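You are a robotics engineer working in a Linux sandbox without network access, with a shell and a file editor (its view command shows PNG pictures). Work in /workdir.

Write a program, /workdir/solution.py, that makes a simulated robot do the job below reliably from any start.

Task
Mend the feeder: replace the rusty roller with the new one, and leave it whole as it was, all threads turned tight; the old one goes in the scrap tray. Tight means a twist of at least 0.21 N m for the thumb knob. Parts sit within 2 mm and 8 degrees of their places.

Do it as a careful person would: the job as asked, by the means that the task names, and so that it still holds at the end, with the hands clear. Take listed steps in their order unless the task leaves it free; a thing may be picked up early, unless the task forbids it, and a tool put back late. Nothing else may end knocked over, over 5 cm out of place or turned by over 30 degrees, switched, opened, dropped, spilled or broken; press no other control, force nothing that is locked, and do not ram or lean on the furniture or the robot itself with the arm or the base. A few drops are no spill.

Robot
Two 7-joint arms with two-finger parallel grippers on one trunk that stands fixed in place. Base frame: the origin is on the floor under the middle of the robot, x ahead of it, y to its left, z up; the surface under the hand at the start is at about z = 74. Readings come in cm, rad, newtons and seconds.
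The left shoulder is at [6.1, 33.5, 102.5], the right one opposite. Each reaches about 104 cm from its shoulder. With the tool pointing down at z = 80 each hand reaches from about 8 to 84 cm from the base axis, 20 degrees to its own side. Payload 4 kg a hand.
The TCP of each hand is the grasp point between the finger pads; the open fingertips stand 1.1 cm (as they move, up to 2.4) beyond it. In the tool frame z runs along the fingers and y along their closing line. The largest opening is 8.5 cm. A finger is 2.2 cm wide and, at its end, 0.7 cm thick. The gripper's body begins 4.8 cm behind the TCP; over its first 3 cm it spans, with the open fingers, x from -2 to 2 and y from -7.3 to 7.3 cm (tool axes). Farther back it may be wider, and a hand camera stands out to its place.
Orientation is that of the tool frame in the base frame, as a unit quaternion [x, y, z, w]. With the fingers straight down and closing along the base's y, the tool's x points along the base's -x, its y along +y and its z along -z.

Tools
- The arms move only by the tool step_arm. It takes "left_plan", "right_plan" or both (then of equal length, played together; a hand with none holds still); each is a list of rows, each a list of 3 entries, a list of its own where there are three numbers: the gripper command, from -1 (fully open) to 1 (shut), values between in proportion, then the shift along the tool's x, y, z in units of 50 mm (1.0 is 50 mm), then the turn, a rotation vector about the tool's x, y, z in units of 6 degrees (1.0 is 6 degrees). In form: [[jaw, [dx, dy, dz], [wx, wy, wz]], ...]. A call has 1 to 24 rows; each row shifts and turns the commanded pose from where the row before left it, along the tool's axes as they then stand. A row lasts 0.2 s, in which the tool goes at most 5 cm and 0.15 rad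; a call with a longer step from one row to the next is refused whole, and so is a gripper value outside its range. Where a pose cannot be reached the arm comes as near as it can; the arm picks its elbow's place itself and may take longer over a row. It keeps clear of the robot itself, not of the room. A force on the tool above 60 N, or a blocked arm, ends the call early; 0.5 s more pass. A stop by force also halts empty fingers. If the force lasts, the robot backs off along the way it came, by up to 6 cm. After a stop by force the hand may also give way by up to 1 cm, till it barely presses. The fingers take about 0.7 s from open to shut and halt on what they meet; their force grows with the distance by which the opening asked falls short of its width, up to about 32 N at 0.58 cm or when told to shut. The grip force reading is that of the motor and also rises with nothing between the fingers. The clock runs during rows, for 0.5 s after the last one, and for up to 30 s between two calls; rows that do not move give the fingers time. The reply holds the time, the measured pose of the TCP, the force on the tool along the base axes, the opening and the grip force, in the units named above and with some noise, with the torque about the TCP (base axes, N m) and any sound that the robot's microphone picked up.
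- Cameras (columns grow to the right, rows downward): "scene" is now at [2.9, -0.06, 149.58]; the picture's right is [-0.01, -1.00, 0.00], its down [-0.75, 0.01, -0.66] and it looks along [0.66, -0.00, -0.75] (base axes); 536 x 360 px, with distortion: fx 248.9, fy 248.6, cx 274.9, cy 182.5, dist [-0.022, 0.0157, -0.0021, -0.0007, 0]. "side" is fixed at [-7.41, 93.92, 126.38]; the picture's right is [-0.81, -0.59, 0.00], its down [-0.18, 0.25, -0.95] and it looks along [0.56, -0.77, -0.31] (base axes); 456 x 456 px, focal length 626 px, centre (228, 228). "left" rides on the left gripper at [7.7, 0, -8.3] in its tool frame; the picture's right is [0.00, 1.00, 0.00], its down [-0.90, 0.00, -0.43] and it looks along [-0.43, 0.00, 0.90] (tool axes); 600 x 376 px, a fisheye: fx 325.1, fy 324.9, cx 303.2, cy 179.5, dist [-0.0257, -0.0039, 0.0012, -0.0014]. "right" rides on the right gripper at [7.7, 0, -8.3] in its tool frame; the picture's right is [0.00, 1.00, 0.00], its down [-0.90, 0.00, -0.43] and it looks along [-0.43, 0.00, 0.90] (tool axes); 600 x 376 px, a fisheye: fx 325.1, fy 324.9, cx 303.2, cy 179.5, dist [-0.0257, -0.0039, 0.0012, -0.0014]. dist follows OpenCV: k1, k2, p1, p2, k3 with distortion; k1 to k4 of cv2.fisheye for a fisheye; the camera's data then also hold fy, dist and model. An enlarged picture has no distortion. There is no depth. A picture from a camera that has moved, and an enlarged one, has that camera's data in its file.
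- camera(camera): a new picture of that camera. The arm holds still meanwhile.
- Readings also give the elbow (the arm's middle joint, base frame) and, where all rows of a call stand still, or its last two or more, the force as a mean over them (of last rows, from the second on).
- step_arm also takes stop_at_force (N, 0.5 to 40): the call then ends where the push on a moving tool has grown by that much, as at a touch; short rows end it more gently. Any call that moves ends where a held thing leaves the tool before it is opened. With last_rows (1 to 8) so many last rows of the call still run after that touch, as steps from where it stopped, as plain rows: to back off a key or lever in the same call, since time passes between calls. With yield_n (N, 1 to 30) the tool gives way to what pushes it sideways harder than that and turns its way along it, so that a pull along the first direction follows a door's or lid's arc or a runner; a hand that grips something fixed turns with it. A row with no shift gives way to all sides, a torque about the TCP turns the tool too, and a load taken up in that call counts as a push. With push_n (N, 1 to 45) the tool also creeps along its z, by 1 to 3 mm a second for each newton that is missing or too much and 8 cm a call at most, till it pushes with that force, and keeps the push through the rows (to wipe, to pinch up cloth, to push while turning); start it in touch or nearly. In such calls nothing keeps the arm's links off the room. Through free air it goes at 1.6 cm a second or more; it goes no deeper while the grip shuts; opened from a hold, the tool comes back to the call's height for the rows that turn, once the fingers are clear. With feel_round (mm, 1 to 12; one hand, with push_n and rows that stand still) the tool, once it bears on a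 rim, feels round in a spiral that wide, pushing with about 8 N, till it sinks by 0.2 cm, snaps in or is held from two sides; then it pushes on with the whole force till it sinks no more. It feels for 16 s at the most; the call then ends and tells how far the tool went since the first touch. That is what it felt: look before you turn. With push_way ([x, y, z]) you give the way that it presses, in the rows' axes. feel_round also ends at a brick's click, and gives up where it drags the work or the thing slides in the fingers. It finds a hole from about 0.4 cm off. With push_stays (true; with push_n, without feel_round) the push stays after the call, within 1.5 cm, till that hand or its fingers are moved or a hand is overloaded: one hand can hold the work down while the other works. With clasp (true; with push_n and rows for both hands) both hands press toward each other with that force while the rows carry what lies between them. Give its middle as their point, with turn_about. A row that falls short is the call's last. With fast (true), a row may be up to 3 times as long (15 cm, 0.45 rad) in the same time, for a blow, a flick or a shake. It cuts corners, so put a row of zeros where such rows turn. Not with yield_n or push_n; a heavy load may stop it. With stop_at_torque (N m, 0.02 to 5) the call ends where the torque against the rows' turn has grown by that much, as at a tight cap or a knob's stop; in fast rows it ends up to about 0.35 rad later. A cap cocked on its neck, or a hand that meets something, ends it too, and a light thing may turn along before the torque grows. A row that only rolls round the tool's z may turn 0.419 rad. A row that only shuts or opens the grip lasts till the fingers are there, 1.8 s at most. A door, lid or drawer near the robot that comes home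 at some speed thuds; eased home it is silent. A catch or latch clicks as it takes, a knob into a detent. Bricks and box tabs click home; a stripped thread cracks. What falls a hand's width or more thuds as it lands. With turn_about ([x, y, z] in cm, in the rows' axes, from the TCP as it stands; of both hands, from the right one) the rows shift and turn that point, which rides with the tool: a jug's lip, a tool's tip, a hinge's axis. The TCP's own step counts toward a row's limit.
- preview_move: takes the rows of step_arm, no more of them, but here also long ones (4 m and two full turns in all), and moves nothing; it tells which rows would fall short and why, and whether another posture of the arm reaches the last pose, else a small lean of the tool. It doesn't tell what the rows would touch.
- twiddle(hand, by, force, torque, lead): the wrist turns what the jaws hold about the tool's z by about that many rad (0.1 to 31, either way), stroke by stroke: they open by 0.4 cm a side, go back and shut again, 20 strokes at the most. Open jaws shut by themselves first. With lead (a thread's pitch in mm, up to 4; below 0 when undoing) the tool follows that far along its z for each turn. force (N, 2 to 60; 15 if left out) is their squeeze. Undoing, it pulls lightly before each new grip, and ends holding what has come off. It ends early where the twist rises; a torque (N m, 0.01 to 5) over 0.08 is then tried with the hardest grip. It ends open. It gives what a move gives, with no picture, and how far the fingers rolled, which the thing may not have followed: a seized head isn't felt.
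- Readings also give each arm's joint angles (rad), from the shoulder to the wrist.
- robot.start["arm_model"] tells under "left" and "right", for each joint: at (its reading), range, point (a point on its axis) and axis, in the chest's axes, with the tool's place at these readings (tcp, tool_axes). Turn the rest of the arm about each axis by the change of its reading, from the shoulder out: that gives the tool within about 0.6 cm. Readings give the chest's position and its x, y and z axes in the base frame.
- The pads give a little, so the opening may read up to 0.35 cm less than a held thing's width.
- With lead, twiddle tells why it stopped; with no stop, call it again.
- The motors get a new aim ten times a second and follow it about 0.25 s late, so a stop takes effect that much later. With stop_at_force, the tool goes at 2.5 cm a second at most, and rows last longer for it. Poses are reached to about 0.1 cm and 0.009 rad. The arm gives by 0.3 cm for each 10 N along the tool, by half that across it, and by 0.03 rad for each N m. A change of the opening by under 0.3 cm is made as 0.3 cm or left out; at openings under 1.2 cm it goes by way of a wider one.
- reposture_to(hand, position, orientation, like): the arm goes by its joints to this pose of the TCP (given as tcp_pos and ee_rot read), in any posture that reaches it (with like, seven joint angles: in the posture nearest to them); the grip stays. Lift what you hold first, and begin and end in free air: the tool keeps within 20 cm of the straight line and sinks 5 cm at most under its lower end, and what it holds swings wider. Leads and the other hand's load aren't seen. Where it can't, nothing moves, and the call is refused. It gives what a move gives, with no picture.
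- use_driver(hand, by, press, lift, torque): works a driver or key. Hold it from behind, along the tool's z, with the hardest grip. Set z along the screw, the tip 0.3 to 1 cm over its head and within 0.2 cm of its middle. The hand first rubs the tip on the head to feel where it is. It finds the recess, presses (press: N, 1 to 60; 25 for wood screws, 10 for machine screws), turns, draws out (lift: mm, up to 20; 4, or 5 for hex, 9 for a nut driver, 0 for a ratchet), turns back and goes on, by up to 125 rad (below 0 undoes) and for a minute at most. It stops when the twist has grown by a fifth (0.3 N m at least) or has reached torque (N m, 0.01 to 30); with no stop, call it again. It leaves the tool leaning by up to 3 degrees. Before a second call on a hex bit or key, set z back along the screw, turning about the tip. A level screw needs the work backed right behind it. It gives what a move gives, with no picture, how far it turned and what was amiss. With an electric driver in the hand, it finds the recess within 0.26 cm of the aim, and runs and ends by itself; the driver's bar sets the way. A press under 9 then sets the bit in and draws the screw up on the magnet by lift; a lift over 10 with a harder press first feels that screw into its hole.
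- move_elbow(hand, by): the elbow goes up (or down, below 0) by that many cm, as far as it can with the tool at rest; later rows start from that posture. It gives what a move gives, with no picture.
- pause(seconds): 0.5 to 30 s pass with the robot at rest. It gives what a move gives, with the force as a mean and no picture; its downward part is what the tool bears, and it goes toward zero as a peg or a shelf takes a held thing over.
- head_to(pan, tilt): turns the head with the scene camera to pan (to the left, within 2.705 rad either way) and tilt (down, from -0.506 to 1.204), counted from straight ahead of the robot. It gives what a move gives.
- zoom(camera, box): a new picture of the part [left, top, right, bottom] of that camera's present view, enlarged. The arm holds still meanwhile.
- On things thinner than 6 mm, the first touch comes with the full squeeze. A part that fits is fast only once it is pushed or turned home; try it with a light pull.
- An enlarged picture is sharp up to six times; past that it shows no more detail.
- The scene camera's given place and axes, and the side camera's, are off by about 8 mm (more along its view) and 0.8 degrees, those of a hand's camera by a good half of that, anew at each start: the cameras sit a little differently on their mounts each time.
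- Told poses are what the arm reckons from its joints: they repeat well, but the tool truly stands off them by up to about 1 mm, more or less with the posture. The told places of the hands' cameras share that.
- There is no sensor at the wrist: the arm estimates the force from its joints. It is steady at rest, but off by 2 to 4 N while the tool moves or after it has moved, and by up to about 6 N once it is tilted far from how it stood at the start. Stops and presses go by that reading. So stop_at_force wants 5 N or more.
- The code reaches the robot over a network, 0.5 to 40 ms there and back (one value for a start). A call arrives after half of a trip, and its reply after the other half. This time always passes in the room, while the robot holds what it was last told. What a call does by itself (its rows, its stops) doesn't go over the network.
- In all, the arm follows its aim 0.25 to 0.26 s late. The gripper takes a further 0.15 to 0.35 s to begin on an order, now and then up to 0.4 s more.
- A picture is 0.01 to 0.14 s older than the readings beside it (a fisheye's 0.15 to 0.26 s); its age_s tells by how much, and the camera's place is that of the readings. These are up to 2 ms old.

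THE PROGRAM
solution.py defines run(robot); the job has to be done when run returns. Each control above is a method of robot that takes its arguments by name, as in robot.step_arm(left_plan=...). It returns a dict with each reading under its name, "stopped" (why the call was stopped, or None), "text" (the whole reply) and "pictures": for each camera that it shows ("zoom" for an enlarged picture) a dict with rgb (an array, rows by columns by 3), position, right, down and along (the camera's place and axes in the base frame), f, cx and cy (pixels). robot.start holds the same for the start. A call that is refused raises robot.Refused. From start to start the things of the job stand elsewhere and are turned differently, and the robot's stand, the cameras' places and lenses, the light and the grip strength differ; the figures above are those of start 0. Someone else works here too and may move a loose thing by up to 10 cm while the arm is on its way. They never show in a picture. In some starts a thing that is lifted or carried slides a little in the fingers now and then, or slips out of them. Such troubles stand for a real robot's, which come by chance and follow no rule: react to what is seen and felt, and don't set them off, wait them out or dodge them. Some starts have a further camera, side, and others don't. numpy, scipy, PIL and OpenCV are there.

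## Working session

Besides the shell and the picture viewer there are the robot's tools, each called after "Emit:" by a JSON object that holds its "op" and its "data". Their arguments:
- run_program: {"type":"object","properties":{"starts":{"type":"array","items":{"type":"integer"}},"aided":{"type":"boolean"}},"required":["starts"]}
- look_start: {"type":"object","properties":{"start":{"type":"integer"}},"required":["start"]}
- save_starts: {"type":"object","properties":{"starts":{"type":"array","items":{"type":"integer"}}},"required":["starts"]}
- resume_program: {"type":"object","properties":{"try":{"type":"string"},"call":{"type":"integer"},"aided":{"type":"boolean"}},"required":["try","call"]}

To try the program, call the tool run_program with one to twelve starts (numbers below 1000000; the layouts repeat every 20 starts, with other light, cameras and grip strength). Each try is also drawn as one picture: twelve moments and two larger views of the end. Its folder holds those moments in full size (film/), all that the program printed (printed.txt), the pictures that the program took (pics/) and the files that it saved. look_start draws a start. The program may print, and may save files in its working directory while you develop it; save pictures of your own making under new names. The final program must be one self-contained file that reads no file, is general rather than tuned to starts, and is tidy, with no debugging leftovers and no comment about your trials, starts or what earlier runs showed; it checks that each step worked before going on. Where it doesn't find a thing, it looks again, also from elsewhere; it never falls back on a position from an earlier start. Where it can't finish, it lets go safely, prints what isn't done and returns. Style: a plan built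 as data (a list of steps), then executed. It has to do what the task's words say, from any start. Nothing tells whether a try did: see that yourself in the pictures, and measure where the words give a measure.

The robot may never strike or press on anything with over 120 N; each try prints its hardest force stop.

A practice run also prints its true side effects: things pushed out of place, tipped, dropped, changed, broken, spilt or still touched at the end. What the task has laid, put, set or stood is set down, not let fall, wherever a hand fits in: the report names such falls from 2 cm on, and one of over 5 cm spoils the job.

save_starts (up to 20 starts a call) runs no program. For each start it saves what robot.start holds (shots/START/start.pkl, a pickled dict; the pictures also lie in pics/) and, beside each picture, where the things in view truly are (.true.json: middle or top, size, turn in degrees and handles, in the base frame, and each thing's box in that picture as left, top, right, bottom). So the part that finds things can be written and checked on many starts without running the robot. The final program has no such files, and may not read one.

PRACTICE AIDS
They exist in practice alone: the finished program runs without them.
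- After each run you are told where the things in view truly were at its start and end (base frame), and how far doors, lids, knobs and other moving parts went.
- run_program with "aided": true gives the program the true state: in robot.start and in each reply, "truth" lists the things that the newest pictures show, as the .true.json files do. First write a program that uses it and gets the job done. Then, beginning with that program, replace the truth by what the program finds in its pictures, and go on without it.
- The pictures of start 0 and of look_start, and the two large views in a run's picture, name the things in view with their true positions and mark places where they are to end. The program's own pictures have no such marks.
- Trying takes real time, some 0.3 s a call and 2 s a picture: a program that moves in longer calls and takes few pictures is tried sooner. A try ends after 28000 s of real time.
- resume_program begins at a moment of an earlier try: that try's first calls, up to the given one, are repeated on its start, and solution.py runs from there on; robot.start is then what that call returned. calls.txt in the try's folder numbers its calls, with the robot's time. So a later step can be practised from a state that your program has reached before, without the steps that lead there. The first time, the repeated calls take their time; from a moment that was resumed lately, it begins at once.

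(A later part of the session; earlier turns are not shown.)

```bash
cd /workdir && sed -n 420,950p solution.py
```

```text
    def errors(x):
        terms = [x[:3] / 0.5, x[3:6] / 0.008, x[6:10] / [5, 5, height_slack, 1]]
        for match, weight, play in zip(matches, weights, x[10:].reshape(-1, 6)):
            misses = match.misses(moved(placed(x), play), moved(match.view.told, x[:6]))
            terms += [misses * weight / 0.04, play[:3] / 0.03, play[3:] / 0.002]
        return np.concatenate(terms)

    x = least_squares(errors, np.zeros(10 + 6 * len(views)), x_scale='jac').x
    if abs(x[10:].reshape(-1, 6)[:, :3]).max() < 0.08:
        return x[:6], placed(x)
    if len(views) < 4:
        raise Trouble('the views of the bar disagree')
    better = np.argsort([weight.mean() for weight in weights])[1:]
    return calibrate(shape, [views[i] for i in better], [poses[i] for i in better], target, height_slack)


# ---------------------------------------------------------------- the things of the job

TABLE = 74.0          # roughly; the height is felt at the knob
BAR_HEIGHT = 7.3      # of the mounted bar's middle over the table
TIGHT = 0.21          # N m
PITCH = 1.0           # mm, of the stud's thread
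THREAD = 0.6          # how far the knob runs down it
TRAY_FLOOR = 0.4
LEAFLET_LEAN = 0.4
WORK_AREA = np.arange(22, 92, 0.25), np.arange(-52, 52, 0.25)
GOOD_FIT = 0.5

# the shifts and turns by which a fit may be expected to differ from its guess
LEVEL = (0.5, 0.5, 0.1, 0.005, 0.005, 0.15)
NEARLY_LEVEL = (0.5, 0.5, 0.5, 0.04, 0.04, 0.15)
CLOSE = (0.1, 0.1, 0.1, 0.02, 0.02, 0.02)
AFAR = (1, 1, 1, 0.03, 0.03, 0.1)
TUMBLED = (1, 1, 2, 0.3, 0.3, 0.3)

BAR_EDGES = block(np.array([6, 1.2, 0.4])) + [
    edge for z in (-0.4, 0.4) for x, radius in ((-4.8, 0.335), (0, 0.435), (4.8, 0.335))
    for edge in hole(x * X + z * Z, radius)]
BAR = Shape('yellow', BAR_EDGES)
BAR_BESIDE_KNOB = Shape('yellow', [edge for edge in BAR_EDGES if edge.point[0] < 2.5])
GROOVES = [edge for z in (-0.39, -0.2, 0.2, 0.39) for edge in ring(z * Z, 2.0, 0, 0)]
ROLLER_EDGES = disc(-0.7, 0.7, 2.0, 0.08) + GROOVES + square_hole(0.7, 0.635) + square_hole(-0.7, 0.635)
RUSTY_ROLLER, NEW_ROLLER = Shape('rust', ROLLER_EDGES), Shape('grey', ROLLER_EDGES, shiny=True)
KNOB = Shape('red', disc(-0.3, 0.8, 1.49, 0.09) + hole(0.8 * Z, 0.325) + hole(-0.8 * Z, 0.325)
             + wall((-0.45, -0.6, -0.75), 0.76) + ring(-0.8 * Z, 0.76, -np.pi / 2, 0), brim=(-0.3, 1.49))
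TRAY = Shape('red', block(np.array([6, 4.5, 1.4]), corner=1.2))

FEEDER = (  # x, y, turn, half length, half width (None: round), top; in the mounted bar's axes, x toward the knob
    (0, 3.3, 0, 7.05, 6.2, -2.7),         # deck
    (-11.9, 6.2, 0, 4.9, 2.2, -2.7),      # motor
    (0, 3.35, 0, 8.4, 6.45, -6.8),        # foot
    (6.3, 2.05, 0, 0.65, 0.65, -0.5),     # wire guides
    (-6.3, 2.05, 0, 0.65, 0.65, -0.5),
    (5.75, 2.05, 0, 1.8, 0.3, -0.95),
    (-5.75, 2.05, 0, 1.8, 0.3, -0.95),
    (4.8, 0, 0, 0.55, None, -0.4),        # post with the stud
    (4.8, 0, 0, 0.3, None, 1.7),
    (-4.8, 0, 0, 0.55, None, -0.4),       # post with the pin
    (-4.8, 0, 0, 0.3, None, 0.9),
    (0, 0, 0, 1.2, None, -1.9),           # shaft
    (0, 0, 0, 0.8, None, -0.5),
    (0, 0, 0, 0.4, None, 0.2),
    (-0.25, 6.95, 0, 1.65, None, -0.3),   # idler and its lever
    (0, 7.0, 0.41, 6.3, 0.5, -1.9),
    (-5.45, 4.7, 0, 0.8, None, -1.7),
)


class Part:
    """A loose thing. It is gripped square to its x axis or, if it is round, across any diameter.

    turns: in how many ways it can be turned about z and look the same (0: any)
    seat: its place in the axes of the mounted bar; entry: how far it is lifted till it is off that seat
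    """

    def __init__(self, name, shape, half, turns, seat=None, entry=None):
        self.name, self.shape, self.half, self.turns = name, shape, np.array(half), turns
        self.seat, self.entry = seat, entry
        self.round, self.two_faced, self.width = half[0] == half[1], not shape.brim, 2 * half[1]
        self.pose = None      # where it was last
        self.lost = True      # whether it has to be looked for
        self.scene = None     # the scene when it was first looked for
        self.home = None      # where it belongs on the feeder
        self.hand = None      # the hand that holds it
        self.grip = None      # its pose in that hand's axes
        self.misses = 0       # how often the fingers have failed to get it

    def alike(self, pose):
        return [spun(pose, angle) for angle in angles(self.turns or 12)]

    def headings(self):
        """Turns about z that cover all its looks, closely enough to start a fit from."""
        return angles(6 if self.round else 36, 2 * np.pi / self.turns) if self.turns else [0.0]

    def tumbles(self):
        """Axes that cover all the ways in which it may have fallen, as closely."""
        tilts = np.arange(0, np.pi / 2 if self.two_faced else np.pi, 0.31)
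        ways = [rot(angle * outward(way)) @ rot(yaw * Z) for angle in tilts
                for way in angles(1 + int(18 * np.sin(angle))) for yaw in self.headings()[::2]]
        return [axes for axes in ways if self.round or abs(axes[2, 0]) < 0.7]

    def outline(self):
        return self.shape.points[::max(1, len(self.shape.points) // 40)]

    def underside(self, poses):
        return carry(poses, self.shape.points)[..., 2].min(-1)

    def grips(self):
        """Its possible poses in the tool's axes, and what each costs.

        The best has the fingers square on its middle, with their tips just short of its underside.
        """
        tools = []
        for roll in angles(2 if self.round else 12):
            face, depth = frame(axes=rot(roll * X)), abs(rot(roll * X)[2]) @ self.half
            shifts = [(x, 0, z) for x in ((0,) if self.round else (0, -2.4, 2.4, -4.2, 4.2))
                      for z in (0, 0.2, 0.45, 1.0) if z < depth]
            odd = 3 * abs(np.sin(2 * roll)) + 2 * abs(np.sin(roll))
            for lean in np.arange(-6, 7) * 0.13:
                height = 0.17 + (1.1 - 0.8 * abs(lean)) * abs(np.sin(lean)) - depth
                tool = frame(height * Z, rot(lean * Y) @ DOWN) @ frame((0.8 * lean, 0, -FINGERTIP))
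                tools += [(face @ frame(shift) @ tool, odd + 0.6 * abs(shift[0]) + 5 * shift[2]) for shift in shifts]
            if self.round:
                tools += [(face @ frame(axes=rot(lean * Y) @ DOWN) @ frame((0.7 - FINGERTIP) * Z), 1.5)
                          for lean in (-1.56, -1.3, -1.04, 1.04, 1.3, 1.56)]
        grips = [(spun(inverse(tool), yaw), cost) for tool, cost in tools for yaw in angles(24 if self.round else 2)]
        return map(np.array, zip(*grips))

    def opening(self, grips):
        """How far the fingers open to pass it."""
        return 2 * PLAY + (self.width if self.round else 2 * abs(grips[..., 1, 1:3]) @ self.half[1:])

    def face_up(self, grip):
        """If its two faces are alike, the one toward the hand counts as the upper."""
        return flipped(grip) if self.two_faced and grip[2, 2] > 0 else grip

    def held_square(self):
        return abs(self.grip[1, 2]) < 0.15

    def resembles(self, pose, other):
        """Whether two poses are the same, as far as its shape can tell."""
        shift, turn = min((difference(alike, other) for alike in self.alike(pose)), key=lambda d: norm(d[1]))
        return norm(shift) < 0.3 and norm(turn[:3 if self.turns else 2]) < 6 * DEGREE

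    def is_at(self, place):
        return not (self.lost or self.hand) and self.resembles(place, self.pose)


def find_spots(view, part, height, allowed):
    """Poses at that height where the part's colour fills its footprint and not its surroundings, with scores."""
    grid = plane(*WORK_AREA, height)
    tint = view.map(part.shape.tint, grid)
    steps = np.arange(-8, 8.1, 0.25)
    yaws = [0.0] if part.round else angles(24, np.pi)
    scores = []
    for yaw in yaws:
        local = plane(steps, steps, 0.0) @ rot(yaw * Z)
        out = norm(local, axis=-1) - part.half[0] if part.round else (abs(local) - part.half)[..., :2].max(-1)
        inside, border = out < 0, (out > 0.6) & (out < 1.8)
        scores.append(cv2.filter2D(tint, -1, inside / inside.sum() - border / border.sum()))
    score, best_yaw = np.max(scores, 0) * allowed(grid), np.argmax(scores, 0)
    spots = []
    while score.max() > 0.25 and len(spots) < 3:
        at = np.unravel_index(score.argmax(), score.shape)
        spots.append((score[at], frame(grid[at], rot(yaws[best_yaw[at]] * Z))))
        score[norm(grid - grid[at], axis=-1) < part.half[0] + 3] = 0
    return spots


def find_leaflets(view, table):
    """Large white sheets that stand on the table and lean back, as obstacles."""
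    grid = plane(np.arange(40, 135, 0.5), np.arange(-55, 75, 0.5), table)
    white = cv2.morphologyEx(np.uint8(view.map('white', grid) > 0.5), cv2.MORPH_OPEN, np.ones((2, 2)))
    sheets = []
    for contour in cv2.findContours(white, cv2.RETR_EXTERNAL, cv2.CHAIN_APPROX_SIMPLE)[0]:
        hull = cv2.approxPolyDP(cv2.convexHull(contour), 1.5, True)[:, 0]
        if cv2.contourArea(hull) < 2400:
            continue
        corners = grid[hull[:, 1], hull[:, 0]]
        sides, middles = np.roll(corners, -1, 0) - corners, (np.roll(corners, -1, 0) + corners) / 2
        front = np.argmax(abs(sides[:, 1]) * (middles[:, 0] < corners[:, 0].min() + 10))
        along = sides[front] / norm(sides[front]) * -np.sign(sides[front, 1])
        back = rot(-LEAFLET_LEAN * along) @ np.cross(Z, along)
        sheet = frame(middles[front], np.column_stack([along, back, np.cross(along, back)]))
        face = carry(inverse(sheet), view.along_sight(corners, middles[front], back))
        sheets.append(Box(sheet, (face[:, 0].min() - 0.5, -0.5, 0), (face[:, 0].max() + 0.5, 12, 31)))
    return sheets


# ---------------------------------------------------------------- a hand

FINGERTIP = 2.42      # beyond the TCP, when the fingers hold a part
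WRIST = 31.0          # behind the TCP
UPPER_ARM, FOREARM = 42.1, 31.4
PLAY = 0.35           # between each finger and a part that it passes
EMPTY = 0.45          # fingers that shut farther hold nothing
STILL = [[0, 0, 0], [0, 0, 0]]
HAND_BOXES = ((-4, -8, -5), (4, 8, 4.5)), ((-9, -11, -45), (13, 11, -4))  # round the fingers and the body


def hand_outline(opening):
    """Points on the fingers, the gripper's body and its camera, in the tool's axes, for one or many openings."""
    profile = ((FINGERTIP, 0), (FINGERTIP, 0.7), (1.5, 0.7), (0.5, 1.0), (-1.2, 1.6), (-3.0, 3.0), (-4.8, 4.5))
    fingers = [(x, y, z) for z, y in profile for x in (-1.1, -0.55, 0, 0.55, 1.1)]
    finger = np.array(fingers) + np.multiply.outer(opening, Y / 2)[..., None, :]
    finger[..., 1] = finger[..., 1].clip(0, 7.3)
    body = [(x, y, -7.8) for x in (-2, 0, 2) for y in (-7.3, 7.3)]
    body += [5 * outward(angle) + z * Z for angle in angles(8) for z in (-9, -15, -22, -WRIST)]
    body += [(x, y, z) for x in (6, 10) for y in (-2.5, 2.5) for z in (-7, -12)]
    return np.concatenate([finger, finger * (1, -1, 1), body + 0 * finger[..., :1, :]], -2)


class Hand:
    def __init__(self, robot, side):
        self.robot, self.side, self.sign = robot, side, 1 if side == 'left' else -1
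        self.reading = robot.start
        self.jaw, self.part, self.parked = -1.0, None, False
        self.lens = View(robot.start['pictures'][side])
        self.camera = inverse(self.pose) @ self.lens.told
        self.mount, self.wood = np.zeros(6), self.lens.table_colour()
        self.shoulder = np.add(robot.start['chest position'], robot.start['arm_model'][side]['point'][1])
        self.berth = frame(self.shoulder * [1, 1, 0] + (38, 2 * self.sign, TABLE + 23),
                           hand_axes(self.sign * np.pi / 2))
        self.barred = []      # goals that it did not get to
        self.sides = itertools.cycle(((0.6, 2.2), (0.9, 2.6), (0.4, 1.8)))  # rolls for calibrating its camera

    def read(self, key):
        return self.reading[f'{self.side}_{key}']

    @property
    def pose(self):
        return frame(self.read('tcp_pos'), Rotation.from_quat(self.read('ee_rot')).as_matrix())

    def outline(self):
        points = hand_outline(self.read('grip_width'))
        return np.vstack([points, carry(self.part.grip, self.part.outline())]) if self.part else points

    def arm(self, poses):
        """From the shoulder to the wrist."""
        return poses[..., :3, 3] - WRIST * poses[..., :3, 2] - self.shoulder

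    def forearm(self, poses):
        """With the elbow up: the direction of the forearm and the one under it, in the tool's axes."""
        arm = self.arm(poses)
        stretch, out = norm(arm, axis=-1, keepdims=True), outward(heading(arm))
        fold = np.arccos(np.clip((stretch ** 2 + FOREARM ** 2 - UPPER_ARM ** 2) / (2 * stretch * FOREARM), -1, 1))
        slope = np.arcsin(arm[..., 2:] / stretch) - fold
        return [np.einsum('...i,...ij->...j', out * np.cos(angle) + Z * np.sin(angle), poses[..., :3, :3])
                for angle in (slope, slope - np.pi / 2)]

    def roll(self, poses):
        """How far the last joint is wound; it runs from just over 0 to just under a full turn."""
        return self.sign * heading(-self.forearm(poses)[0]) % (2 * np.pi)

    def strain(self, poses):
        """How awkward each pose is for the arm; infinite where it is out of reach."""
        arm, (ahead, under), roll = self.arm(poses), self.forearm(poses), self.roll(poses)
        excess = np.array([
            (norm(arm, axis=1) - 66) / 3,                                   # stretched
            (32 - norm(arm[:, :2], axis=1)) / 5, (20 - arm[:, 0]) / 4,      # close to the body
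            (self.sign * arm[:, 1] - 2) / 3,                                # out to its side
            (-self.sign * poses[:, 1, 3] - 20) / 2,                         # over on the other's side
            (0.55 - under[:, 2]) / 0.15, (-0.2 - ahead[:, 2]) / 0.1,        # wrist bent
            (abs(roll - np.pi) - 2.6) / 0.17,                               # wrist wound up
            (np.pi - tilt(poses)) / 0.5, abs(poses[:, 2, 1]) / 0.3]).clip(0)  # leaning
        strain = (excess ** 2).sum(0) + 0.05 * (roll - 1.3) ** 2
        for goal in self.barred:
            strain += 30 * (norm((poses - goal) * [1, 1, 1, 0.1], axis=(1, 2)) < 0.6)
        return np.where(excess.max(0) > 2, np.inf, strain)

    def call(self, control, **arguments):
        self.reading, self.parked = getattr(self.robot, control)(**arguments), False
        if self.part and (self.read('grip_width') < EMPTY or 'left the tool' in (self.reading['stopped'] or '')):
            part = self.part
            self.let_go()
            part.lost = True
            raise Trouble(f'the {part.name} has slipped out of the fingers')
        return self.reading['stopped']

    def play(self, steps, **options):
        return self.call('step_arm', **{f'{self.side}_plan': [[self.jaw, *step] for step in steps]}, **options)

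    def path(self, start, goal, pace):
        """Poses on the straight way to the goal, turning the way round that the wrist allows."""
        (yaw0, lean0), (yaw1, lean1) = yaw_and_lean(start), yaw_and_lean(goal)
        turn = wrap(yaw1 - yaw0)
        if abs(turn) > 0.1 or norm(goal[:3, 3] - start[:3, 3]) > 8:
            wound = np.pi - self.read('joint angles')[6]
            needed = self.sign * (self.roll(goal) - wound) + wrap(heading(self.arm(goal)) - heading(self.arm(start)))
            turn = needed + wrap(turn - needed)
        shift = goal[:3, 3] - start[:3, 3]
        count = int(max(norm(shift) / pace, (abs(turn) + norm(lean1 - lean0)) / 0.14)) + 1
        return [frame(start[:3, 3] + t * shift, hand_axes(yaw0 + t * turn, lean0 + t * (lean1 - lean0)))
                for t in np.arange(1, count + 1) / count]

    def move(self, *goals, pace=3.0, rest=0, **options):
        """Go through the goals at pace cm a row. With options for step_arm, tell whether a touch ended it."""
        poses = [self.pose]
        for goal in goals:
            poses += self.path(poses[-1], goal, pace)
        steps = [[list(shift / 5), list(turn / (6 * DEGREE))] for shift, turn in map(difference, poses, poses[1:])]
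        steps += [STILL] * rest
        for first in range(0, len(steps), 24):
            stopped = self.play(steps[first:first + 24], **options)
            if stopped and options:
                return True
            if stopped or 'out of reach' in self.reading['text']:
                self.barred.append(goals[-1])
                raise Trouble(f'the {self.side} arm did not get there: {stopped or "out of reach"}')
        return False

    def settle(self, goal):
        """Work off what is left of the way to a goal that is close."""
        for share in (0.7, 0.5, 0.4, 0.3):
            shift, turn = difference(self.pose, goal)
            if norm(shift[:2]) < 0.055 and norm(turn) < 0.012:
                break
            self.move(moved(self.pose, share * np.r_[shift, turn]), pace=0.5, rest=1)

    def unwind(self, goal):
        """Go to a goal in free air by the joints, into the posture with the elbow up."""
        like = [-self.sign * heading(self.arm(goal)), 0.3, 0, 1.7, 0, 1.1, np.pi - self.roll(goal)]
        if self.call('reposture_to', hand=self.side, position=list(goal[:3, 3]), like=like,
                     orientation=list(Rotation.from_matrix(goal[:3, :3]).as_quat())):
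            raise Trouble(f'the {self.side} arm was stopped on its way')

    def tuck_elbow(self):
        """Keep the elbow from standing out to the side, where the room may be."""
        if self.sign * (self.read('elbow')[1] - self.shoulder[1]) > 5:
            self.call('move_elbow', hand=self.side, by=15)

    def open(self, width):
        self.jaw = float(np.clip(1 - 2 * width / 8.5, -1, 1))
        if abs(self.read('grip_width') - width) > 0.15:
            self.play([STILL] * 2)

    def loosen(self):
        """Open the fingers a little, if they are shut."""
        if self.jaw == 1:
            self.open(self.read('grip_width') + 2 * PLAY + 0.1)

    def twists(self, count, turn):
        """Roll on clockwise in count steps, and read the twist against that after each."""
        readings = []
        for _ in range(count):
            self.play([[[0, 0, 0], [0, 0, turn / (24 * DEGREE)]]] * 4 + [STILL] * 2)
            readings.append(self.read('ft_torque')[2])
        return np.array(readings)

    def hold(self, part):
        """Take note that the fingers have the part."""
        self.jaw, self.part, part.hand, part.misses = 1.0, part, self, 0
        part.grip = part.face_up(inverse(self.pose) @ part.pose)
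        part.grip[1, 3] = 0

    def let_go(self):
        part = self.part
        part.pose, part.hand, self.part = self.pose @ part.grip, None, None

    def zoom(self, point, span):
        """A view of the span cm round a point. The arm has to be at rest."""
        camera = self.pose @ self.camera
        half = int(np.clip(self.lens.focal[0] * span / norm(point - camera[:3, 3]), 50, self.lens.size[1] / 2))
        middle = np.clip(self.lens.pixels(point, camera), half, self.lens.size - half).astype(int)
        box = [int(n) for n in np.r_[middle - half, middle + half]]
        return View(self.robot.zoom(camera=self.side, box=box)['pictures']['zoom'], self.mount, self.wood)

    def picture(self):
        return View(self.robot.camera(camera=self.side)['pictures'][self.side], self.mount, self.wood)


# ---------------------------------------------------------------- the job

HOVER = 4.5           # height over a grip or a place from which it is looked at and approached
KNOB_GRIP = FINGERTIP - 0.48  # height of the TCP over the knob's middle while that is turned


class Job:
    def __init__(self, robot):
        self.robot = robot
        self.hands = [Hand(robot, 'right'), Hand(robot, 'left')]
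        self.knob = Part('knob', KNOB, (1.5, 1.5, 0.8), 0, (4.8, 0, 1.2), 1.4)
        self.bar = Part('bar', BAR, (6, 1.2, 0.4), 2, (0, 0, 0), 2.2)
        self.rusty = Part('rusty roller', RUSTY_ROLLER, (2, 2, 0.7), 4, (0, 0, -1.2), 2.3)
        self.new = Part('new roller', NEW_ROLLER, (2, 2, 0.7), 4, (0, 0, -1.2), 2.3)
        self.tray = Part('scrap tray', TRAY, (6, 4.5, 1.4), 2)
        self.parts = [self.knob, self.bar, self.rusty, self.new]
        self.table, self.feeder, self.leaflets, self.room = TABLE, [], [], None
        self.undone = False   # whether the knob has been off its thread
        self.run_up = 0.0     # how far it has been screwed up from its seat
        self.rolls = itertools.cycle((0.6, 2.7, 1.3, 3.6, 5.0))
        self.scene_lens = View(robot.start['pictures']['scene'])
        self.scene_mount, self.scene_wood = np.zeros(6), self.scene_lens.table_colour()

    # ---- keeping clear

    def obstacles(self, but):
        """The table, and then all that is known to stand on it and the hands' berths, but for some of these."""
        boxes = [Box(frame(), (-500, -500, 0), (500, 500, self.table))] + self.feeder + self.leaflets
        boxes += [Box(part.pose, -part.half, part.half, part.round) for part in self.parts
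                  if part not in but and not part.lost and not part.hand]
        boxes += [Box(hand.berth, *corners) for hand in self.hands if hand not in but for corners in HAND_BOXES]
        if self.tray.pose is not None and self.tray not in but:
            half = self.tray.half
            sides = ((X, 0.5), (Y, 0.5), (Z, TRAY_FLOOR / 2))
            boxes += [Box(self.tray.pose, -half, half - axis * (2 * half - thick)) for axis, thick in sides]
            boxes += [Box(self.tray.pose, axis * (2 * half - thick) - half, half) for axis, thick in sides[:2]]
        return boxes

    def gaps(self, poses, outline, *but):
        """The distance from the outline, at each pose, to each obstacle."""
        points = carry(poses, outline)
        return np.array([box.gap(points).min(-1) for box in self.obstacles(but)])

    def effort(self, hand, poses, opening, part=None, hover=HOVER):
        """How awkward and how tight each pose is, with or round the part; infinite where it cannot be taken."""
        effort = np.maximum(hand.strain(poses), hand.strain(raised(poses, hover)))
        possible = np.isfinite(effort)
        gaps = self.gaps(poses[possible], hand_outline(np.broadcast_to(opening, len(poses))[possible]), hand, part)
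        clear = (gaps[0] > 0.05) & (gaps[1:] > 0.12 + 0.15 * (part.misses if part else 0)).all(0)
        effort[possible] += np.where(clear, 2 * (ramp(gaps, 1.2, 0) ** 2).sum(0), np.inf)
        return effort

    def travel(self, hand, goal):
        """Go to the goal while the other hand is parked."""
        for other in self.hands:
            if other is not hand and not other.parked:
                self.park(other)
        self.cross(hand, goal)

    def cross(self, hand, goal):
        """Go to the goal, no higher than it takes to pass over what is in the way."""
        hand.tuck_elbow()
        start, outline, routes = hand.pose, hand.outline(), []
        margin = 1.5 if norm(goal[:2, 3] - start[:2, 3]) > 2 else 0.5
        for height in np.arange(min(start[2, 3], goal[2, 3], self.table + 23), self.table + 24):
            ends = [raised(pose, max(0, height - pose[2, 3])) for pose in (start, goal)]
            gaps = self.gaps(np.array(hand.path(*ends, 1.0)), outline, hand)
            routes.append((round(min(gaps.min(), gaps[0].min() / 2.5), 2), ends))
            if routes[-1][0] > margin:
                break
        clearance, ends = max(routes, key=lambda route: route[0])
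        if clearance < min(0, self.gaps(start[None], outline, hand).min()) - 0.1:
            hand.barred.append(goal)
            raise Trouble(f'the way of the {hand.side} hand is not clear')
        hand.move(*ends, goal, rest=3)

    def park(self, hand):
        """Move the hand to its own side, out of the other's way and out of the scene camera's view."""
        goal = hand.berth
        if hand.pose[2, 3] < goal[2, 3] + 4 or hand.pose[0, 3] > 56:
            self.cross(hand, goal)
        if norm(hand.pose[:3, 3] - goal[:3, 3]) > 1 or norm(hand.read('joint angles')[2:5:2]) > 1:
            hand.unwind(goal)
        hand.parked = True

    # ---- looking

    def scene(self):
        for hand in self.hands:
            if not hand.parked:
                self.park(hand)
        box = self.scene_lens.box_round(plane(np.array([25, 135]), np.array([-52, 52]), self.table).reshape(-1, 3))
        return View(self.robot.zoom(camera='scene', box=box)['pictures']['zoom'], self.scene_mount, self.scene_wood)

    def viewpoint(self, hand, point, distance, roll=None):
        """The easiest pose, and its effort, from which the hand's camera sees the point ahead of the fingers."""
        bearing = heading(point - hand.shoulder)
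        sight = hand.camera[:3, 3] + distance * (np.cos(0.26) * Z - np.sin(0.26) * X)
        rolls = angles(18) if roll is None else [roll]
        axes = [hand_axes(bearing + hand.sign * roll, lean * outward(bearing - np.pi / 2))
                for roll in rolls for lean in np.arange(-0.39, 0.8, 0.13)]
        poses = np.array([frame(point - a @ sight, a) for a in axes])
        effort = self.effort(hand, poses, 8.5, hover=0) + 0.2 * abs(hand.roll(poses) - hand.roll(hand.pose))
        return poses[effort.argmin()], effort.min()

    def look(self, point, distance, hands=None, roll=None):
        """Bring the camera of the hand that has it easiest over the point, and return that hand."""
        choices = [(hand, *self.viewpoint(hand, point, distance, roll)) for hand in hands or self.hands]
        hand, pose, effort = min(choices, key=lambda choice: choice[2] + 2 * choice[0].parked)
        if not np.isfinite(effort):
            return None
        self.travel(hand, pose)
        return hand

    def spots(self, view, part):
        """Where a view suggests that the part lies, on the table or on the feeder; the likeliest first."""
        def on_table(grid):
            return np.min([box.gap(grid) for box in self.feeder[:2] + self.leaflets], 0) > 0.3

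        def on_feeder(grid):
            return np.minimum(*(box.gap(grid - 3 * Z) for box in self.feeder[:2])) < 1

        spots = find_spots(view, part, self.table + part.half[2], on_table)
        if part is not self.tray and part.pose is not None:
            spots += find_spots(view, part, self.bar.home[2, 3] - 1.8, on_feeder)
        return [pose for _, pose in sorted(spots, key=lambda spot: -spot[0])]

    def overviews(self, part):
        """Views to search in: the scene camera's, then the hands' from where the part was and from all over."""
        scene = self.scene()
        if part.scene and part.scene.rgb.shape == scene.rgb.shape:
            yield scene.changes_since(part.scene)
        part.scene = part.scene or scene
        yield scene
        places = [np.array([x, y, self.table]) for x in (65, 40) for y in (-30, -5, 20)]
        if part.pose is not None:
            places.insert(0, part.pose[:3, 3])
        for place in places:
            hand = self.look(place, 30)
            if hand:
                yield hand.picture()

    def suggest(self, part, view, place):
        """The few different poses of the part that best explain a close view of a place."""
        shape, fits = part.shape, []
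        if place[2] < self.table + 2:
            fits += shape.fits(view, [frame(place, rot(yaw * Z)) for yaw in part.headings()], 4, LEVEL)
        if part is not self.tray:
            fallen = [frame(place + height * Z, axes) for height in (0, 2) for axes in part.tumbles()]
            fits += shape.fits(view, fallen, 4, TUMBLED, tries=16)
        poses = []
        for pose, _ in sorted(fits, key=lambda fit: -shape.likeness(view, *fit)):
            if len(poses) < 5 and not any(part.resembles(pose, other) for other in poses):
                turns = [spun(pose, angle) for angle in (part.headings() if part.round else [0])]
                poses.append(shape.measure(view, turns, 0.3, NEARLY_LEVEL, tries=6)[0])
        return poses

    def judge(self, part, views, pose):
        """How well a pose of the part agrees with two of the views, and the pose as the better one shows it."""
```

```bash
cd /workdir && sed -n 950,1468p solution.py
```

```text
        """How well a pose of the part agrees with two of the views, and the pose as the better one shows it."""
        verdicts = []
        for view in views:
            fit = part.shape.measure(view, [pose], 0.3, CLOSE)
            verdicts.append((part.shape.likeness(view, *fit) - ramp(norm(fit[0] - pose), 0.3, 1.3), view, fit[0]))
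        (first, view, pose), (second, _, _) = sorted(verdicts, key=lambda verdict: -verdict[0])[:2]
        sunk, support = self.table - part.underside(pose), self.gaps(pose[None], part.shape.points, part).min()
        return (first + 2 * second) / 3 - 0.4 * ramp(sunk, 0.2, 0.6) - 0.15 * ramp(support, 0.25, 0.6), view, pose

    def recognise(self, part, place):
        """Look closely at a place from two or three sides, and tell whether the part was found there."""
        views, poses = [], []
        for roll in itertools.islice(self.rolls, 5):
            hand = self.look(place, 16 + 1.5 * part.half[0], roll=roll)
            if not hand:
                continue
            views.append(hand.zoom(place, part.half[0] + 4))
            poses += self.suggest(part, views[-1], place)
            if len(views) > 1:
                score, view, pose = max((self.judge(part, views, pose) for pose in poses), key=lambda j: j[0])
                if score > GOOD_FIT + 0.05 * (3 - len(views)):
                    self.note(part, view, pose)
                    return True
                if len(views) > 2:
                    break
        return False

    def note(self, part, view, pose):
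        """Take a fit as the part's pose. Nothing lies lower than the table; what it alone bears lies square on it."""
        gaps = self.gaps(pose[None], part.shape.points, part)
        free = gaps[0].min() < 0.3 < gaps[1:].min()
        askew = wrap(4 * tilt(pose)) / 4
        if free and abs(askew) < 0.2:
            pose = frame(pose[:3, 3], rot(askew * outward(heading(pose[:3, 2]) - np.pi / 2)) @ pose[:3, :3])
        sunk = max(self.table - part.underside(pose), -0.3 * free)
        if part.pose is not None:
            pose = min(part.alike(pose), key=lambda alike: norm(difference(alike, part.pose)[1]))
        part.pose, part.lost = frame(view.along_sight(pose[:3, 3], pose[:3, 3] + sunk * Z), pose[:3, :3]), False

    def find(self, part):
        """Look for a part whose place is not known: up to three times, farther afield each time."""
        if not part.lost:
            return
        for count in (2, 3, None):
            tried = []
            for overview in itertools.islice(self.overviews(part), count):
                for place in (spot[:3, 3] for spot in self.spots(overview, part)):
                    if all(norm(place - other) > 1.5 for other in tried):
                        tried.append(place)
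                        if self.recognise(part, place):
                            return
        raise Missing(f'the {part.name} was not found')

    def check(self, hand, part, good=GOOD_FIT):
        """Measure a part that should be in front of the hand's camera."""
        view = hand.zoom(part.pose[:3, 3], part.half[0] + 2)
        resting = abs(wrap(4 * tilt(part.pose))) < 0.1 and part.underside(part.pose) < self.table + 0.25
        guesses = [spun(part.pose, angle) for angle in ((0, -0.1, 0.1) if part.turns else (0,))]
        pose, quality = part.shape.measure(view, guesses, 1.2, LEVEL if resting else NEARLY_LEVEL)
        if quality < good:
            part.lost = True
            raise Trouble(f'the {part.name} is not where it was')
        self.note(part, view, pose)

    def check_grip(self, part):
        """Measure how the part lies between the fingers; it may have slid."""
        hand = part.hand
        tool = hand.pose
        view = hand.zoom((tool @ part.grip)[:3, 3], part.half[0] + 1.2)
        rolls = [0] if part.held_square() else np.arange(-3, 4) * 0.3
        slack = (0.4, 0.1, 0.4, 0.02 + np.ptp(rolls) / 8, 0.15, 0.15 if part.round else 0.02)
        pose, quality = part.shape.measure(view, [tool @ part.grip], 0.6, slack, tool[:3, :3])
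        if quality < GOOD_FIT + 0.1:
            guesses = [tool @ frame(part.grip[:3, 3] + sunk * Z, rot(swing * Y) @ part.grip[:3, :3] @ rot(roll * X))
                       for sunk in (0, 0.4, 0.8) for swing in np.arange(-0.6, 0.7, 0.1) for roll in rolls]
            other = part.shape.measure(view, guesses, 1.2, slack, tool[:3, :3], tries=5)
            pose, quality = max((pose, quality), other, key=lambda fit: fit[1])
        if quality > GOOD_FIT - 0.1:
            part.grip = inverse(tool) @ pose

    # ---- picking up and setting down

    def spare_places(self, part, tilts=(0, 0.55, 1.1, 1.5, 1.85, 2.3, 2.75)):
        """Poses on bare table, near the feeder and within the reach of both hands.

        From a tilted one the part falls level, or it stays on its side and can be taken anew.
        """
        grid = plane(*WORK_AREA, self.table)
        room = self.room.copy()
        for other in self.parts + [self.tray]:
            if other is not part and other.pose is not None and not other.hand:
                room = np.minimum(room, norm(grid - other.pose[:3, 3], axis=-1) - other.half[0])
        stretch = [norm(grid - hand.shoulder + WRIST * Z, axis=-1) for hand in self.hands]
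        cost = (norm(grid - self.bar.home[:3, 3], axis=-1) + 4 * (part.half[0] + 7 - room).clip(0)
                + 3 * (stretch[0] - 58).clip(0) + 3 * (42 - stretch[0]).clip(0)
                + (3 if part is self.rusty else 0.5) * (stretch[1] - 62).clip(0))
        place = grid[np.unravel_index(cost.argmin(), cost.shape)]
        poses = np.array([frame(place, rot(angle * outward(way)) @ rot(yaw * Z))
                          for angle in tilts for way in angles(24 if angle else 1) for yaw in angles(12)])
        poses[:, 2, 3] += self.table - part.underside(poses)
        return poses

    def best_place(self, hand, part, grip, places):
        """The easiest and most level of the places for a part held like this, and the effort that it takes."""
        places = np.array(places)
        effort = self.effort(hand, places @ inverse(grip), part.opening(grip), part)
        effort += np.interp(tilt(places), (0, 0.5, 1.1, 1.5, 1.9, 2.3), (0, 4, 6, 16, 17, 40))
        return places[effort.argmin()], effort.min()

    def best_grip(self, part, places, hands):
        """The hand and grip with which the part is best taken to one of the places, if there is one."""
        (grips, costs), best = part.grips(), (np.inf, None, None)
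        overhang = -min(box.gap(carry(raised(part.pose, 1), part.shape.points)).min() for box in self.feeder[:2])
        for hand in hands if overhang < 0.1 else []:
            taking = costs + self.effort(hand, part.pose @ inverse(grips), part.opening(grips), part)
            for i in np.argsort(taking)[:200]:
                if taking[i] < best[0]:
                    placing = self.best_place(hand, part, part.face_up(grips[i]), places)[1]
                    best = min(best, (taking[i] + placing + 2 * hand.parked, hand, grips[i]), key=lambda way: way[0])
        return best[1:]

    def drag(self, part):
        """Pull a part that cannot be gripped toward the open, with shut fingers pressed on it."""
        points, ways = carry(part.pose, part.shape.points), outward(angles(24) + heading(part.pose[:3, 0]))
        room = sum(self.gaps(np.array([frame(step * way + 0.4 * Z) for way in ways]), points, part)[1:]
                   .min(0).clip(-1, 1.5) for step in (0.5, 1, 1.5, 2, 3, 4))
        shift = frame(3.5 * ways[room.argmax()])
        tips = [part.pose[:3, 3] + x * part.pose[:3, 0] for x in ((0,) if part.round else (0, -2, 2, -4, 4))]
        tips = [(*tip[:2], points[norm((points - tip)[:, :2], axis=1) < 1.4, 2].max()) for tip in tips]
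        poses = np.array([frame(tip, hand_axes(yaw, lean)) @ frame(-FINGERTIP * Z) for tip in tips
                          for yaw in angles(12) for lean in (0 * Z, *0.3 * outward(angles(6)))])
        part.misses = 0
        efforts = np.array([self.effort(hand, poses, 0, part) + self.effort(hand, shift @ poses, 0, part).clip(0, 9)
                            for hand in self.hands])
        if not np.isfinite(efforts.min()):
            return
        hand, goal = self.hands[efforts.min(1).argmin()], poses[efforts.min(0).argmin()]
        self.travel(hand, raised(goal, 3))
        hand.open(0)
        if hand.move(raised(goal, -1.5), pace=0.25, stop_at_force=5):
            hand.move(shift @ hand.pose, pace=0.3, push_n=7)
        hand.move(raised(hand.pose, 3), pace=0.6)

    def reach_round(self, hand, part, grip):
        """Bring the open fingers round the part, after a last look at it, and tell whether they got there."""
        self.travel(hand, backed(part.pose @ inverse(grip), HOVER))
        hand.open(part.opening(grip))
        self.check(hand, part)
        goal = part.pose @ inverse(grip)
        met = hand.move(backed(goal, HOVER - 1), goal, pace=0.4, stop_at_force=8)
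        return not met or hand.pose[2, 3] < goal[2, 3] + 0.25

    def lift(self, part):
        hand = part.hand
        hand.move(raised(hand.pose, part.entry), pace=0.4)
        hand.move(raised(hand.pose, HOVER - part.entry), pace=1.0, rest=3)
        self.check_grip(part)

    def pick_up(self, part, places, hands):
        hand, grip = self.best_grip(part, places, hands)
        if hand is None:
            hand, grip = self.best_grip(part, self.spare_places(part), self.hands)
        if hand is None:
            self.drag(part)
            part.lost = True
            raise Trouble(f'the {part.name} could not be gripped as it lay')
        if self.reach_round(hand, part, grip):
            hand.open(0)
            width = hand.read('grip_width')
            if abs(width + 2 * PLAY - part.opening(grip)) < 0.4 or (width > EMPTY and abs(grip[1, 2]) > 0.1):
                hand.hold(part)
                return self.lift(part)
        part.lost, part.misses = True, part.misses + 1
        raise Trouble(f'the fingers have missed the {part.name}')

    def bring(self, part, places, hands):
        """Hold the part over the best of the places and return that; if need be, take it anew from the table."""
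        for _ in range(4):
            if not part.hand:
                self.find(part)
                self.pick_up(part, places, hands)
            hand = part.hand
            place, effort = self.best_place(hand, part, part.grip, places)
            if hand in hands and np.isfinite(effort) and part.held_square():
                self.travel(hand, raised(place @ inverse(part.grip), HOVER))
                self.check_grip(part)
                return place
            self.put_on_table(part)
        raise Trouble(f'the {part.name} cannot be brought to its place')

    def release(self, part):
        hand = part.hand
        hand.let_go()
        hand.loosen()
        hand.move(backed(hand.pose, HOVER), pace=1.0, rest=3)

    def rule_out(self, place):
        self.room[norm(plane(*WORK_AREA, place[2, 3]) - place[:3, 3], axis=-1) < 4] = 0

    def set_down(self, part, place):
        """Lower the part till it stands on its place, and let go."""
        hand = part.hand
        goal = place @ inverse(part.grip)
        hand.move(raised(goal, 3.0), pace=1.0)
        if not hand.move(raised(goal, 0.3), pace=0.4, stop_at_force=8):
            hand.move(raised(goal, -0.3), pace=0.08, stop_at_force=5)
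        if hand.pose[2, 3] > goal[2, 3] + 0.4:
            self.rule_out(place)
            raise Trouble(f'something is in the way of the {part.name}')
        self.release(part)

    def put_on_table(self, part):
        """Set the part down however it is held, even if the fingertips stand out beyond it and touch first."""
        hand, places = part.hand, self.spare_places(part)
        ways = [(gap, *self.best_place(hand, part, part.grip, raised(places, gap))) for gap in (0, 0.3, 0.6, 1.0, 1.5)]
        _, place, effort = min(ways, key=lambda way: 6 * way[0] + way[2])
        if not np.isfinite(effort):
            self.rule_out(place)
            raise Trouble(f'the {part.name} cannot be set down as it is held')
        self.travel(hand, raised(place @ inverse(part.grip), HOVER))
        self.check_grip(part)
        self.set_down(part, place)
        part.lost = True

    def thread_on(self, part, seat):
        """Lower the part over its pins or shaft till it sits, and let go; if it catches, lift it and aim anew."""
        hand = part.hand
        for attempt in range(4):
            goal = seat @ inverse(part.grip)
            hand.move(raised(goal, part.entry + 0.4), pace=0.5)
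            hand.settle(raised(goal, part.entry + 0.1))
            options = {'yield_n': 2} if attempt % 2 else {}
            hand.move(raised(goal, -0.25), pace=0.12, stop_at_force=8 + 3 * attempt, **options)
            if hand.pose[2, 3] < goal[2, 3] + 0.25:
                return self.release(part)
            hand.move(raised(hand.pose, part.entry + 0.5), pace=0.4, rest=3)
            self.check_grip(part)
        self.put_on_table(part)
        raise Trouble(f'the {part.name} does not go on')

    # ---- the steps of the plan

    def fit_mounted_bar(self, view, guess):
        """The pose of the bar, with x toward the knob, and the quality of that fit; 0 if no knob is on it."""
        guesses = [spun(guess, turn) for turn in np.arange(-0.15, 0.16, 0.05)]
        ways = self.bar.alike(BAR.measure(view, guesses, 4, AFAR)[0])
        knob = plane(np.arange(4, 5.7, 0.2), np.arange(-1, 1.1, 0.2), 1.8)
        reds = [view.map('red', carry(way, knob)).mean() for way in ways]
        end = np.argmax(reds)
        fits = BAR_BESIDE_KNOB.fits(view, [self.bar.alike(guess)[end] for guess in guesses], 4, AFAR)
        pose, quality = max((BAR_BESIDE_KNOB.refine(view, start, NEARLY_LEVEL, np.eye(3), FINE)
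                             for start in [ways[end], *(pose for pose, _ in fits)]), key=lambda fit: fit[1])
        return pose, quality * (reds[end] > 0.4)

    def view_bar(self, hand, guess):
        """Views of the mounted bar from near and far and from two sides, and its fit in each."""
        views, poses = [], []
        one_side, other_side = next(hand.sides)
        for distance, roll in ((24, one_side), (17, one_side), (17, other_side), (23, other_side)):
            if not self.look(guess[:3, 3], distance, [hand], roll):
                continue
            view = hand.zoom(guess[:3, 3], 8 if views else 10)
            pose, quality = self.fit_mounted_bar(view, guess)
            if quality > GOOD_FIT:
                views.append(view)
                poses.append(pose)
                guess = frame((*pose[:2, 3], guess[2, 3]), rot(heading(pose[:3, 0]) * Z))
            elif not views:
                break
        return views, poses, guess

    def place_feeder(self, mounted):
        self.table = mounted[2, 3] - BAR_HEIGHT
        self.feeder = [Box(spun(mounted @ frame((x, y, 0)), turn), (-length, -(width or length), -BAR_HEIGHT),
                           (length, width or length, top), not width) for x, y, turn, length, width, top in FEEDER]
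        for part in self.parts:
            part.home = mounted @ frame(part.seat)
        for part in (self.knob, self.bar, self.rusty):
            part.pose, part.lost = part.home, False

    def feel_knob(self, hand):
        """How much higher than believed the knob's top is, by a touch with shut fingers."""
        top = frame(self.knob.home[:3, 3] + (self.knob.half[2] + FINGERTIP) * Z, hand_axes(yaw_and_lean(hand.pose)[0]))
        self.travel(hand, raised(top, 4))
        hand.open(0)
        hand.move(raised(top, 2.2), pace=1.0)
        touched = hand.move(raised(top, -2.2), pace=0.08, stop_at_force=5)
        error = hand.pose[2, 3] - top[2, 3]
        hand.move(raised(top, 4), pace=1.0)
        if not touched:
            raise Trouble('the knob was not felt')
        return error + 0.03

    def find_feeder(self, hand):
        """Views of the bar on the feeder, its fits in them, and roughly its pose."""
        for overview in self.overviews(self.bar):
            for _, spot in find_spots(overview, self.bar, self.table + BAR_HEIGHT, lambda grid: True):
                views, poses, mounted = self.view_bar(hand, spot)
                if len(views) >= 3:
                    return views, poses, mounted
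        raise Missing('the feeder was not found')

    def survey(self):
        """Find the feeder, calibrate the cameras on its bar, and see where the table is bare."""
        right, left = self.hands
        for hand in self.hands:
            hand.open(8.5)
        scene = self.scene()
        self.leaflets = find_leaflets(scene, self.table)
        views, poses, mounted = self.find_feeder(right)
        self.place_feeder(calibrate(BAR_BESIDE_KNOB, views, poses, mounted, 1.0)[1])
        felt = raised(self.bar.home, self.feel_knob(right))
        right.mount, mounted = calibrate(BAR_BESIDE_KNOB, views, poses, felt, 1e-3)
        self.place_feeder(mounted)

        views, poses, _ = self.view_bar(left, mounted)
        if len(views) >= 3:
            left.mount = calibrate(BAR_BESIDE_KNOB, views, poses, mounted, 1e-3)[0]

        seen = self.bar.shape.slide(scene, [mounted], 4)[0]
        self.scene_mount[:3] += (mounted[:3, 3] - seen[:3, 3]) @ scene.pose[:3, :3]
        scene = self.scene()
        self.leaflets = find_leaflets(scene, self.table)
        bare = np.uint8(scene.map('wood', plane(*WORK_AREA, self.table)) > 0.5)
        bare = cv2.morphologyEx(bare, cv2.MORPH_CLOSE, np.ones((4, 4)), borderValue=0)
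        self.room = cv2.distanceTransform(bare, cv2.DIST_L2, 5) * 0.25

    def turning_pose(self, yaw):
        """The tool on the stud's axis, with the fingers level with the knob."""
        return frame(self.knob.home[:3, 3] + (max(self.run_up, 0.1) + KNOB_GRIP) * Z, hand_axes(yaw))

    def grip_on_stud(self):
        """Bring a hand round the knob to turn it, and return that hand."""
        knob, hand = self.knob, self.hands[0]
        goals = np.array([self.turning_pose(yaw) for yaw in angles(24)])
        goal = goals[self.effort(hand, goals, knob.width + 2 * PLAY, knob).argmin()]
        self.travel(hand, raised(goal, HOVER))
        hand.open(knob.width + 2 * PLAY)
        self.check(hand, knob)
        if not self.on_stud():
            raise Trouble('the knob is not on its stud')
        if hand.move(goal, pace=0.4, stop_at_force=8) and hand.pose[2, 3] > goal[2, 3] + 0.25:
            raise Trouble('the fingers met something on their way to the knob')
        hand.settle(goal)
        return hand

    def on_stud(self):
        shift = self.knob.pose[:3, 3] - self.knob.home[:3, 3]
        return not self.knob.hand and norm(shift[:2]) < 0.4 and shift[2] < THREAD + 0.5 and tilt(self.knob.pose) < 0.25

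    def turn_knob(self, hand, way, torque):
        """Screw the knob on (way 1) or off (way -1) for a while, and tell why that ended, if it ended early."""
        ended = hand.call('twiddle', hand=hand.side, by=25 * way, lead=PITCH * way, force=20, torque=torque) or ''
        self.run_up = np.clip(self.run_up - hand.reading['fingers rolled'] / (2 * np.pi) * PITCH / 10, 0, THREAD)
        if 'come off' not in ended:
            goal = self.turning_pose(yaw_and_lean(hand.pose)[0])
            hand.open(self.knob.width + 2 * PLAY)
            if not hand.move(goal, pace=0.1, stop_at_force=8):
                hand.settle(goal)
        return ended

    def unscrew(self, knob):
        self.find(knob)
        if self.undone or not self.on_stud():
            return
        hand = self.grip_on_stud()
        for _ in range(6):
            if 'come off' in self.turn_knob(hand, -1, 0.6):
                self.undone, self.run_up = True, THREAD
                knob.pose = raised(knob.pose, hand.pose[2, 3] - KNOB_GRIP - knob.pose[2, 3])
                hand.hold(knob)
                hand.play([STILL])
                return self.lift(knob)
        raise Trouble('the knob does not come off')

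    def put_aside(self, part):
        self.find(part)
        place = self.bring(part, self.spare_places(part, tilts=[0]), self.hands)
        hand = part.hand
        self.set_down(part, place)
        self.check(hand, part)

    def note_shaft(self, roller):
        """The old roller's square hole shows how the shaft is turned."""
        hand = self.look(roller.home[:3, 3], 15, self.hands[:1])
        view = hand.zoom(roller.home[:3, 3], 3.5)
        pose, quality = roller.shape.measure(view, [spun(roller.home, a) for a in roller.headings()], 0.5, LEVEL)
        if quality < GOOD_FIT or norm(pose[:3, 3] - roller.home[:3, 3]) > 0.3:
            raise Trouble('the rusty roller is not seen on its shaft')
        roller.pose = self.new.home = frame(roller.home[:3, 3], rot(heading(pose[:3, 0]) * Z))

    def in_tray(self, part):
        inside = abs(carry(inverse(self.tray.pose), part.pose[:3, 3])) < self.tray.half - (1.5, 1.5, 0)
        return not part.hand and inside.all()

    def scrap(self, part):
        self.tray.lost |= part.lost
        self.find(self.tray)
        self.find(part)
        floor = self.tray.pose[:3, 3] * [1, 1, 0] + (self.table + TRAY_FLOOR + part.half[2]) * Z
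        places = [frame(floor, rot(yaw * Z)) for yaw in angles(24)]
        if self.in_tray(part) and self.best_grip(part, self.spare_places(part), self.hands)[0] is None:
            return
        place = self.bring(part, places, self.hands)
        hand = part.hand
        self.check(hand, self.tray, good=0.3)
        place[:2, 3] = self.tray.pose[:2, 3]
        self.set_down(part, place)
        self.check(hand, part, good=0.35)

    def is_mounted(self, part):
        return self.on_stud() if part is self.knob else part.is_at(part.home)

    def mount(self, part):
        self.find(part)
        if self.is_mounted(part):
            return
        seat = raised(part.home, THREAD) if part is self.knob else part.home
        seat = self.bring(part, [seat] if part is self.bar else part.alike(seat), self.hands[:1])
        hand = part.hand
        self.thread_on(part, seat)
        self.check(hand, part)
        if not self.is_mounted(part):
            raise Trouble(f'the {part.name} is not on its seat')

    def finger_tight(self, hand):
        """Turn the knob on with the hardest grip, till the fingers slip, and return the twist that it took."""
        hand.move(spun(hand.pose, hand.sign * (hand.roll(hand.pose) - 1.2)))
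        idle = hand.twists(6, 6 * DEGREE).mean()
        hand.open(0)
        twist = np.sort(hand.twists(12, 11 * DEGREE))[-4:].mean() - idle
        hand.open(self.knob.width + 2 * PLAY)
        return twist

    def tighten(self, knob):
        self.mount(knob)
        hand = self.grip_on_stud()
        hand.open(0)
        hand.play([STILL] * 4, push_n=4)
        for _ in range(7):
            twist = self.finger_tight(hand) if self.turn_knob(hand, 1, 0.3) else 0.0
            if twist > TIGHT:
                break
        else:
            raise Trouble('the knob does not come tight')
        print(f'  the knob took a twist of about {twist:.2f} N m')
        knob.pose = knob.home
        hand.move(raised(hand.pose, HOVER), pace=1.0, rest=3)
        self.check(hand, knob)
        if not knob.is_at(knob.home):
            raise Trouble('the knob has not come down on the bar')

    def withdraw(self):
        for hand in self.hands:
            if not hand.parked:
                self.park(hand)

    # ---- when a step goes wrong

    def back_off(self):
        """Lift any hand that is down among the things."""
        for hand in self.hands:
            if hand.parked:
                continue
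            if not hand.part:
                hand.loosen()
            if self.gaps(hand.pose[None], hand.outline(), *self.hands).min() < 3:
                hand.move(backed(hand.pose, 3.5), pace=0.6)

    def give_up(self):
        for part in self.parts:
            if part.hand:
                self.put_on_table(part)
        self.withdraw()


Step = namedtuple('Step', 'text action part')

PLAN = [
    Step('find the feeder', Job.survey, None),
    Step('find the scrap tray', Job.find, 'tray'),
    Step('unscrew the knob', Job.unscrew, 'knob'),
    Step('put the knob aside', Job.put_aside, 'knob'),
    Step('put the bar aside', Job.put_aside, 'bar'),
    Step('see how the shaft is turned', Job.note_shaft, 'rusty'),
    Step('put the rusty roller in the scrap tray', Job.scrap, 'rusty'),
    Step('put the new roller on the shaft', Job.mount, 'new'),
    Step('put the bar back', Job.mount, 'bar'),
    Step('put the knob back and turn it tight', Job.tighten, 'knob'),
    Step('take the hands away', Job.withdraw, None),
]
TRIES = 10


def attempt(job, action, *arguments, tries=TRIES):
    """Carry out an action, starting it over after each trouble; tell whether it got done."""
    for number in range(tries):
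        try:
            if number:
                job.back_off()
            action(job, *arguments)
            return True
        except (Trouble, job.robot.Refused) as trouble:
            print(f'  {trouble}')
            if isinstance(trouble, Missing):
                break
    return False


def run(robot):
    job = Job(robot)
    for number, step in enumerate(PLAN):
        print(step.text)
        if not attempt(job, step.action, *([getattr(job, step.part)] if step.part else [])):
            attempt(job, Job.back_off, tries=1)
            attempt(job, Job.give_up, tries=3)
            print('Not done: ' + '; '.join(left.text for left in PLAN[number:]))
            return
    print('The feeder is mended.')
```

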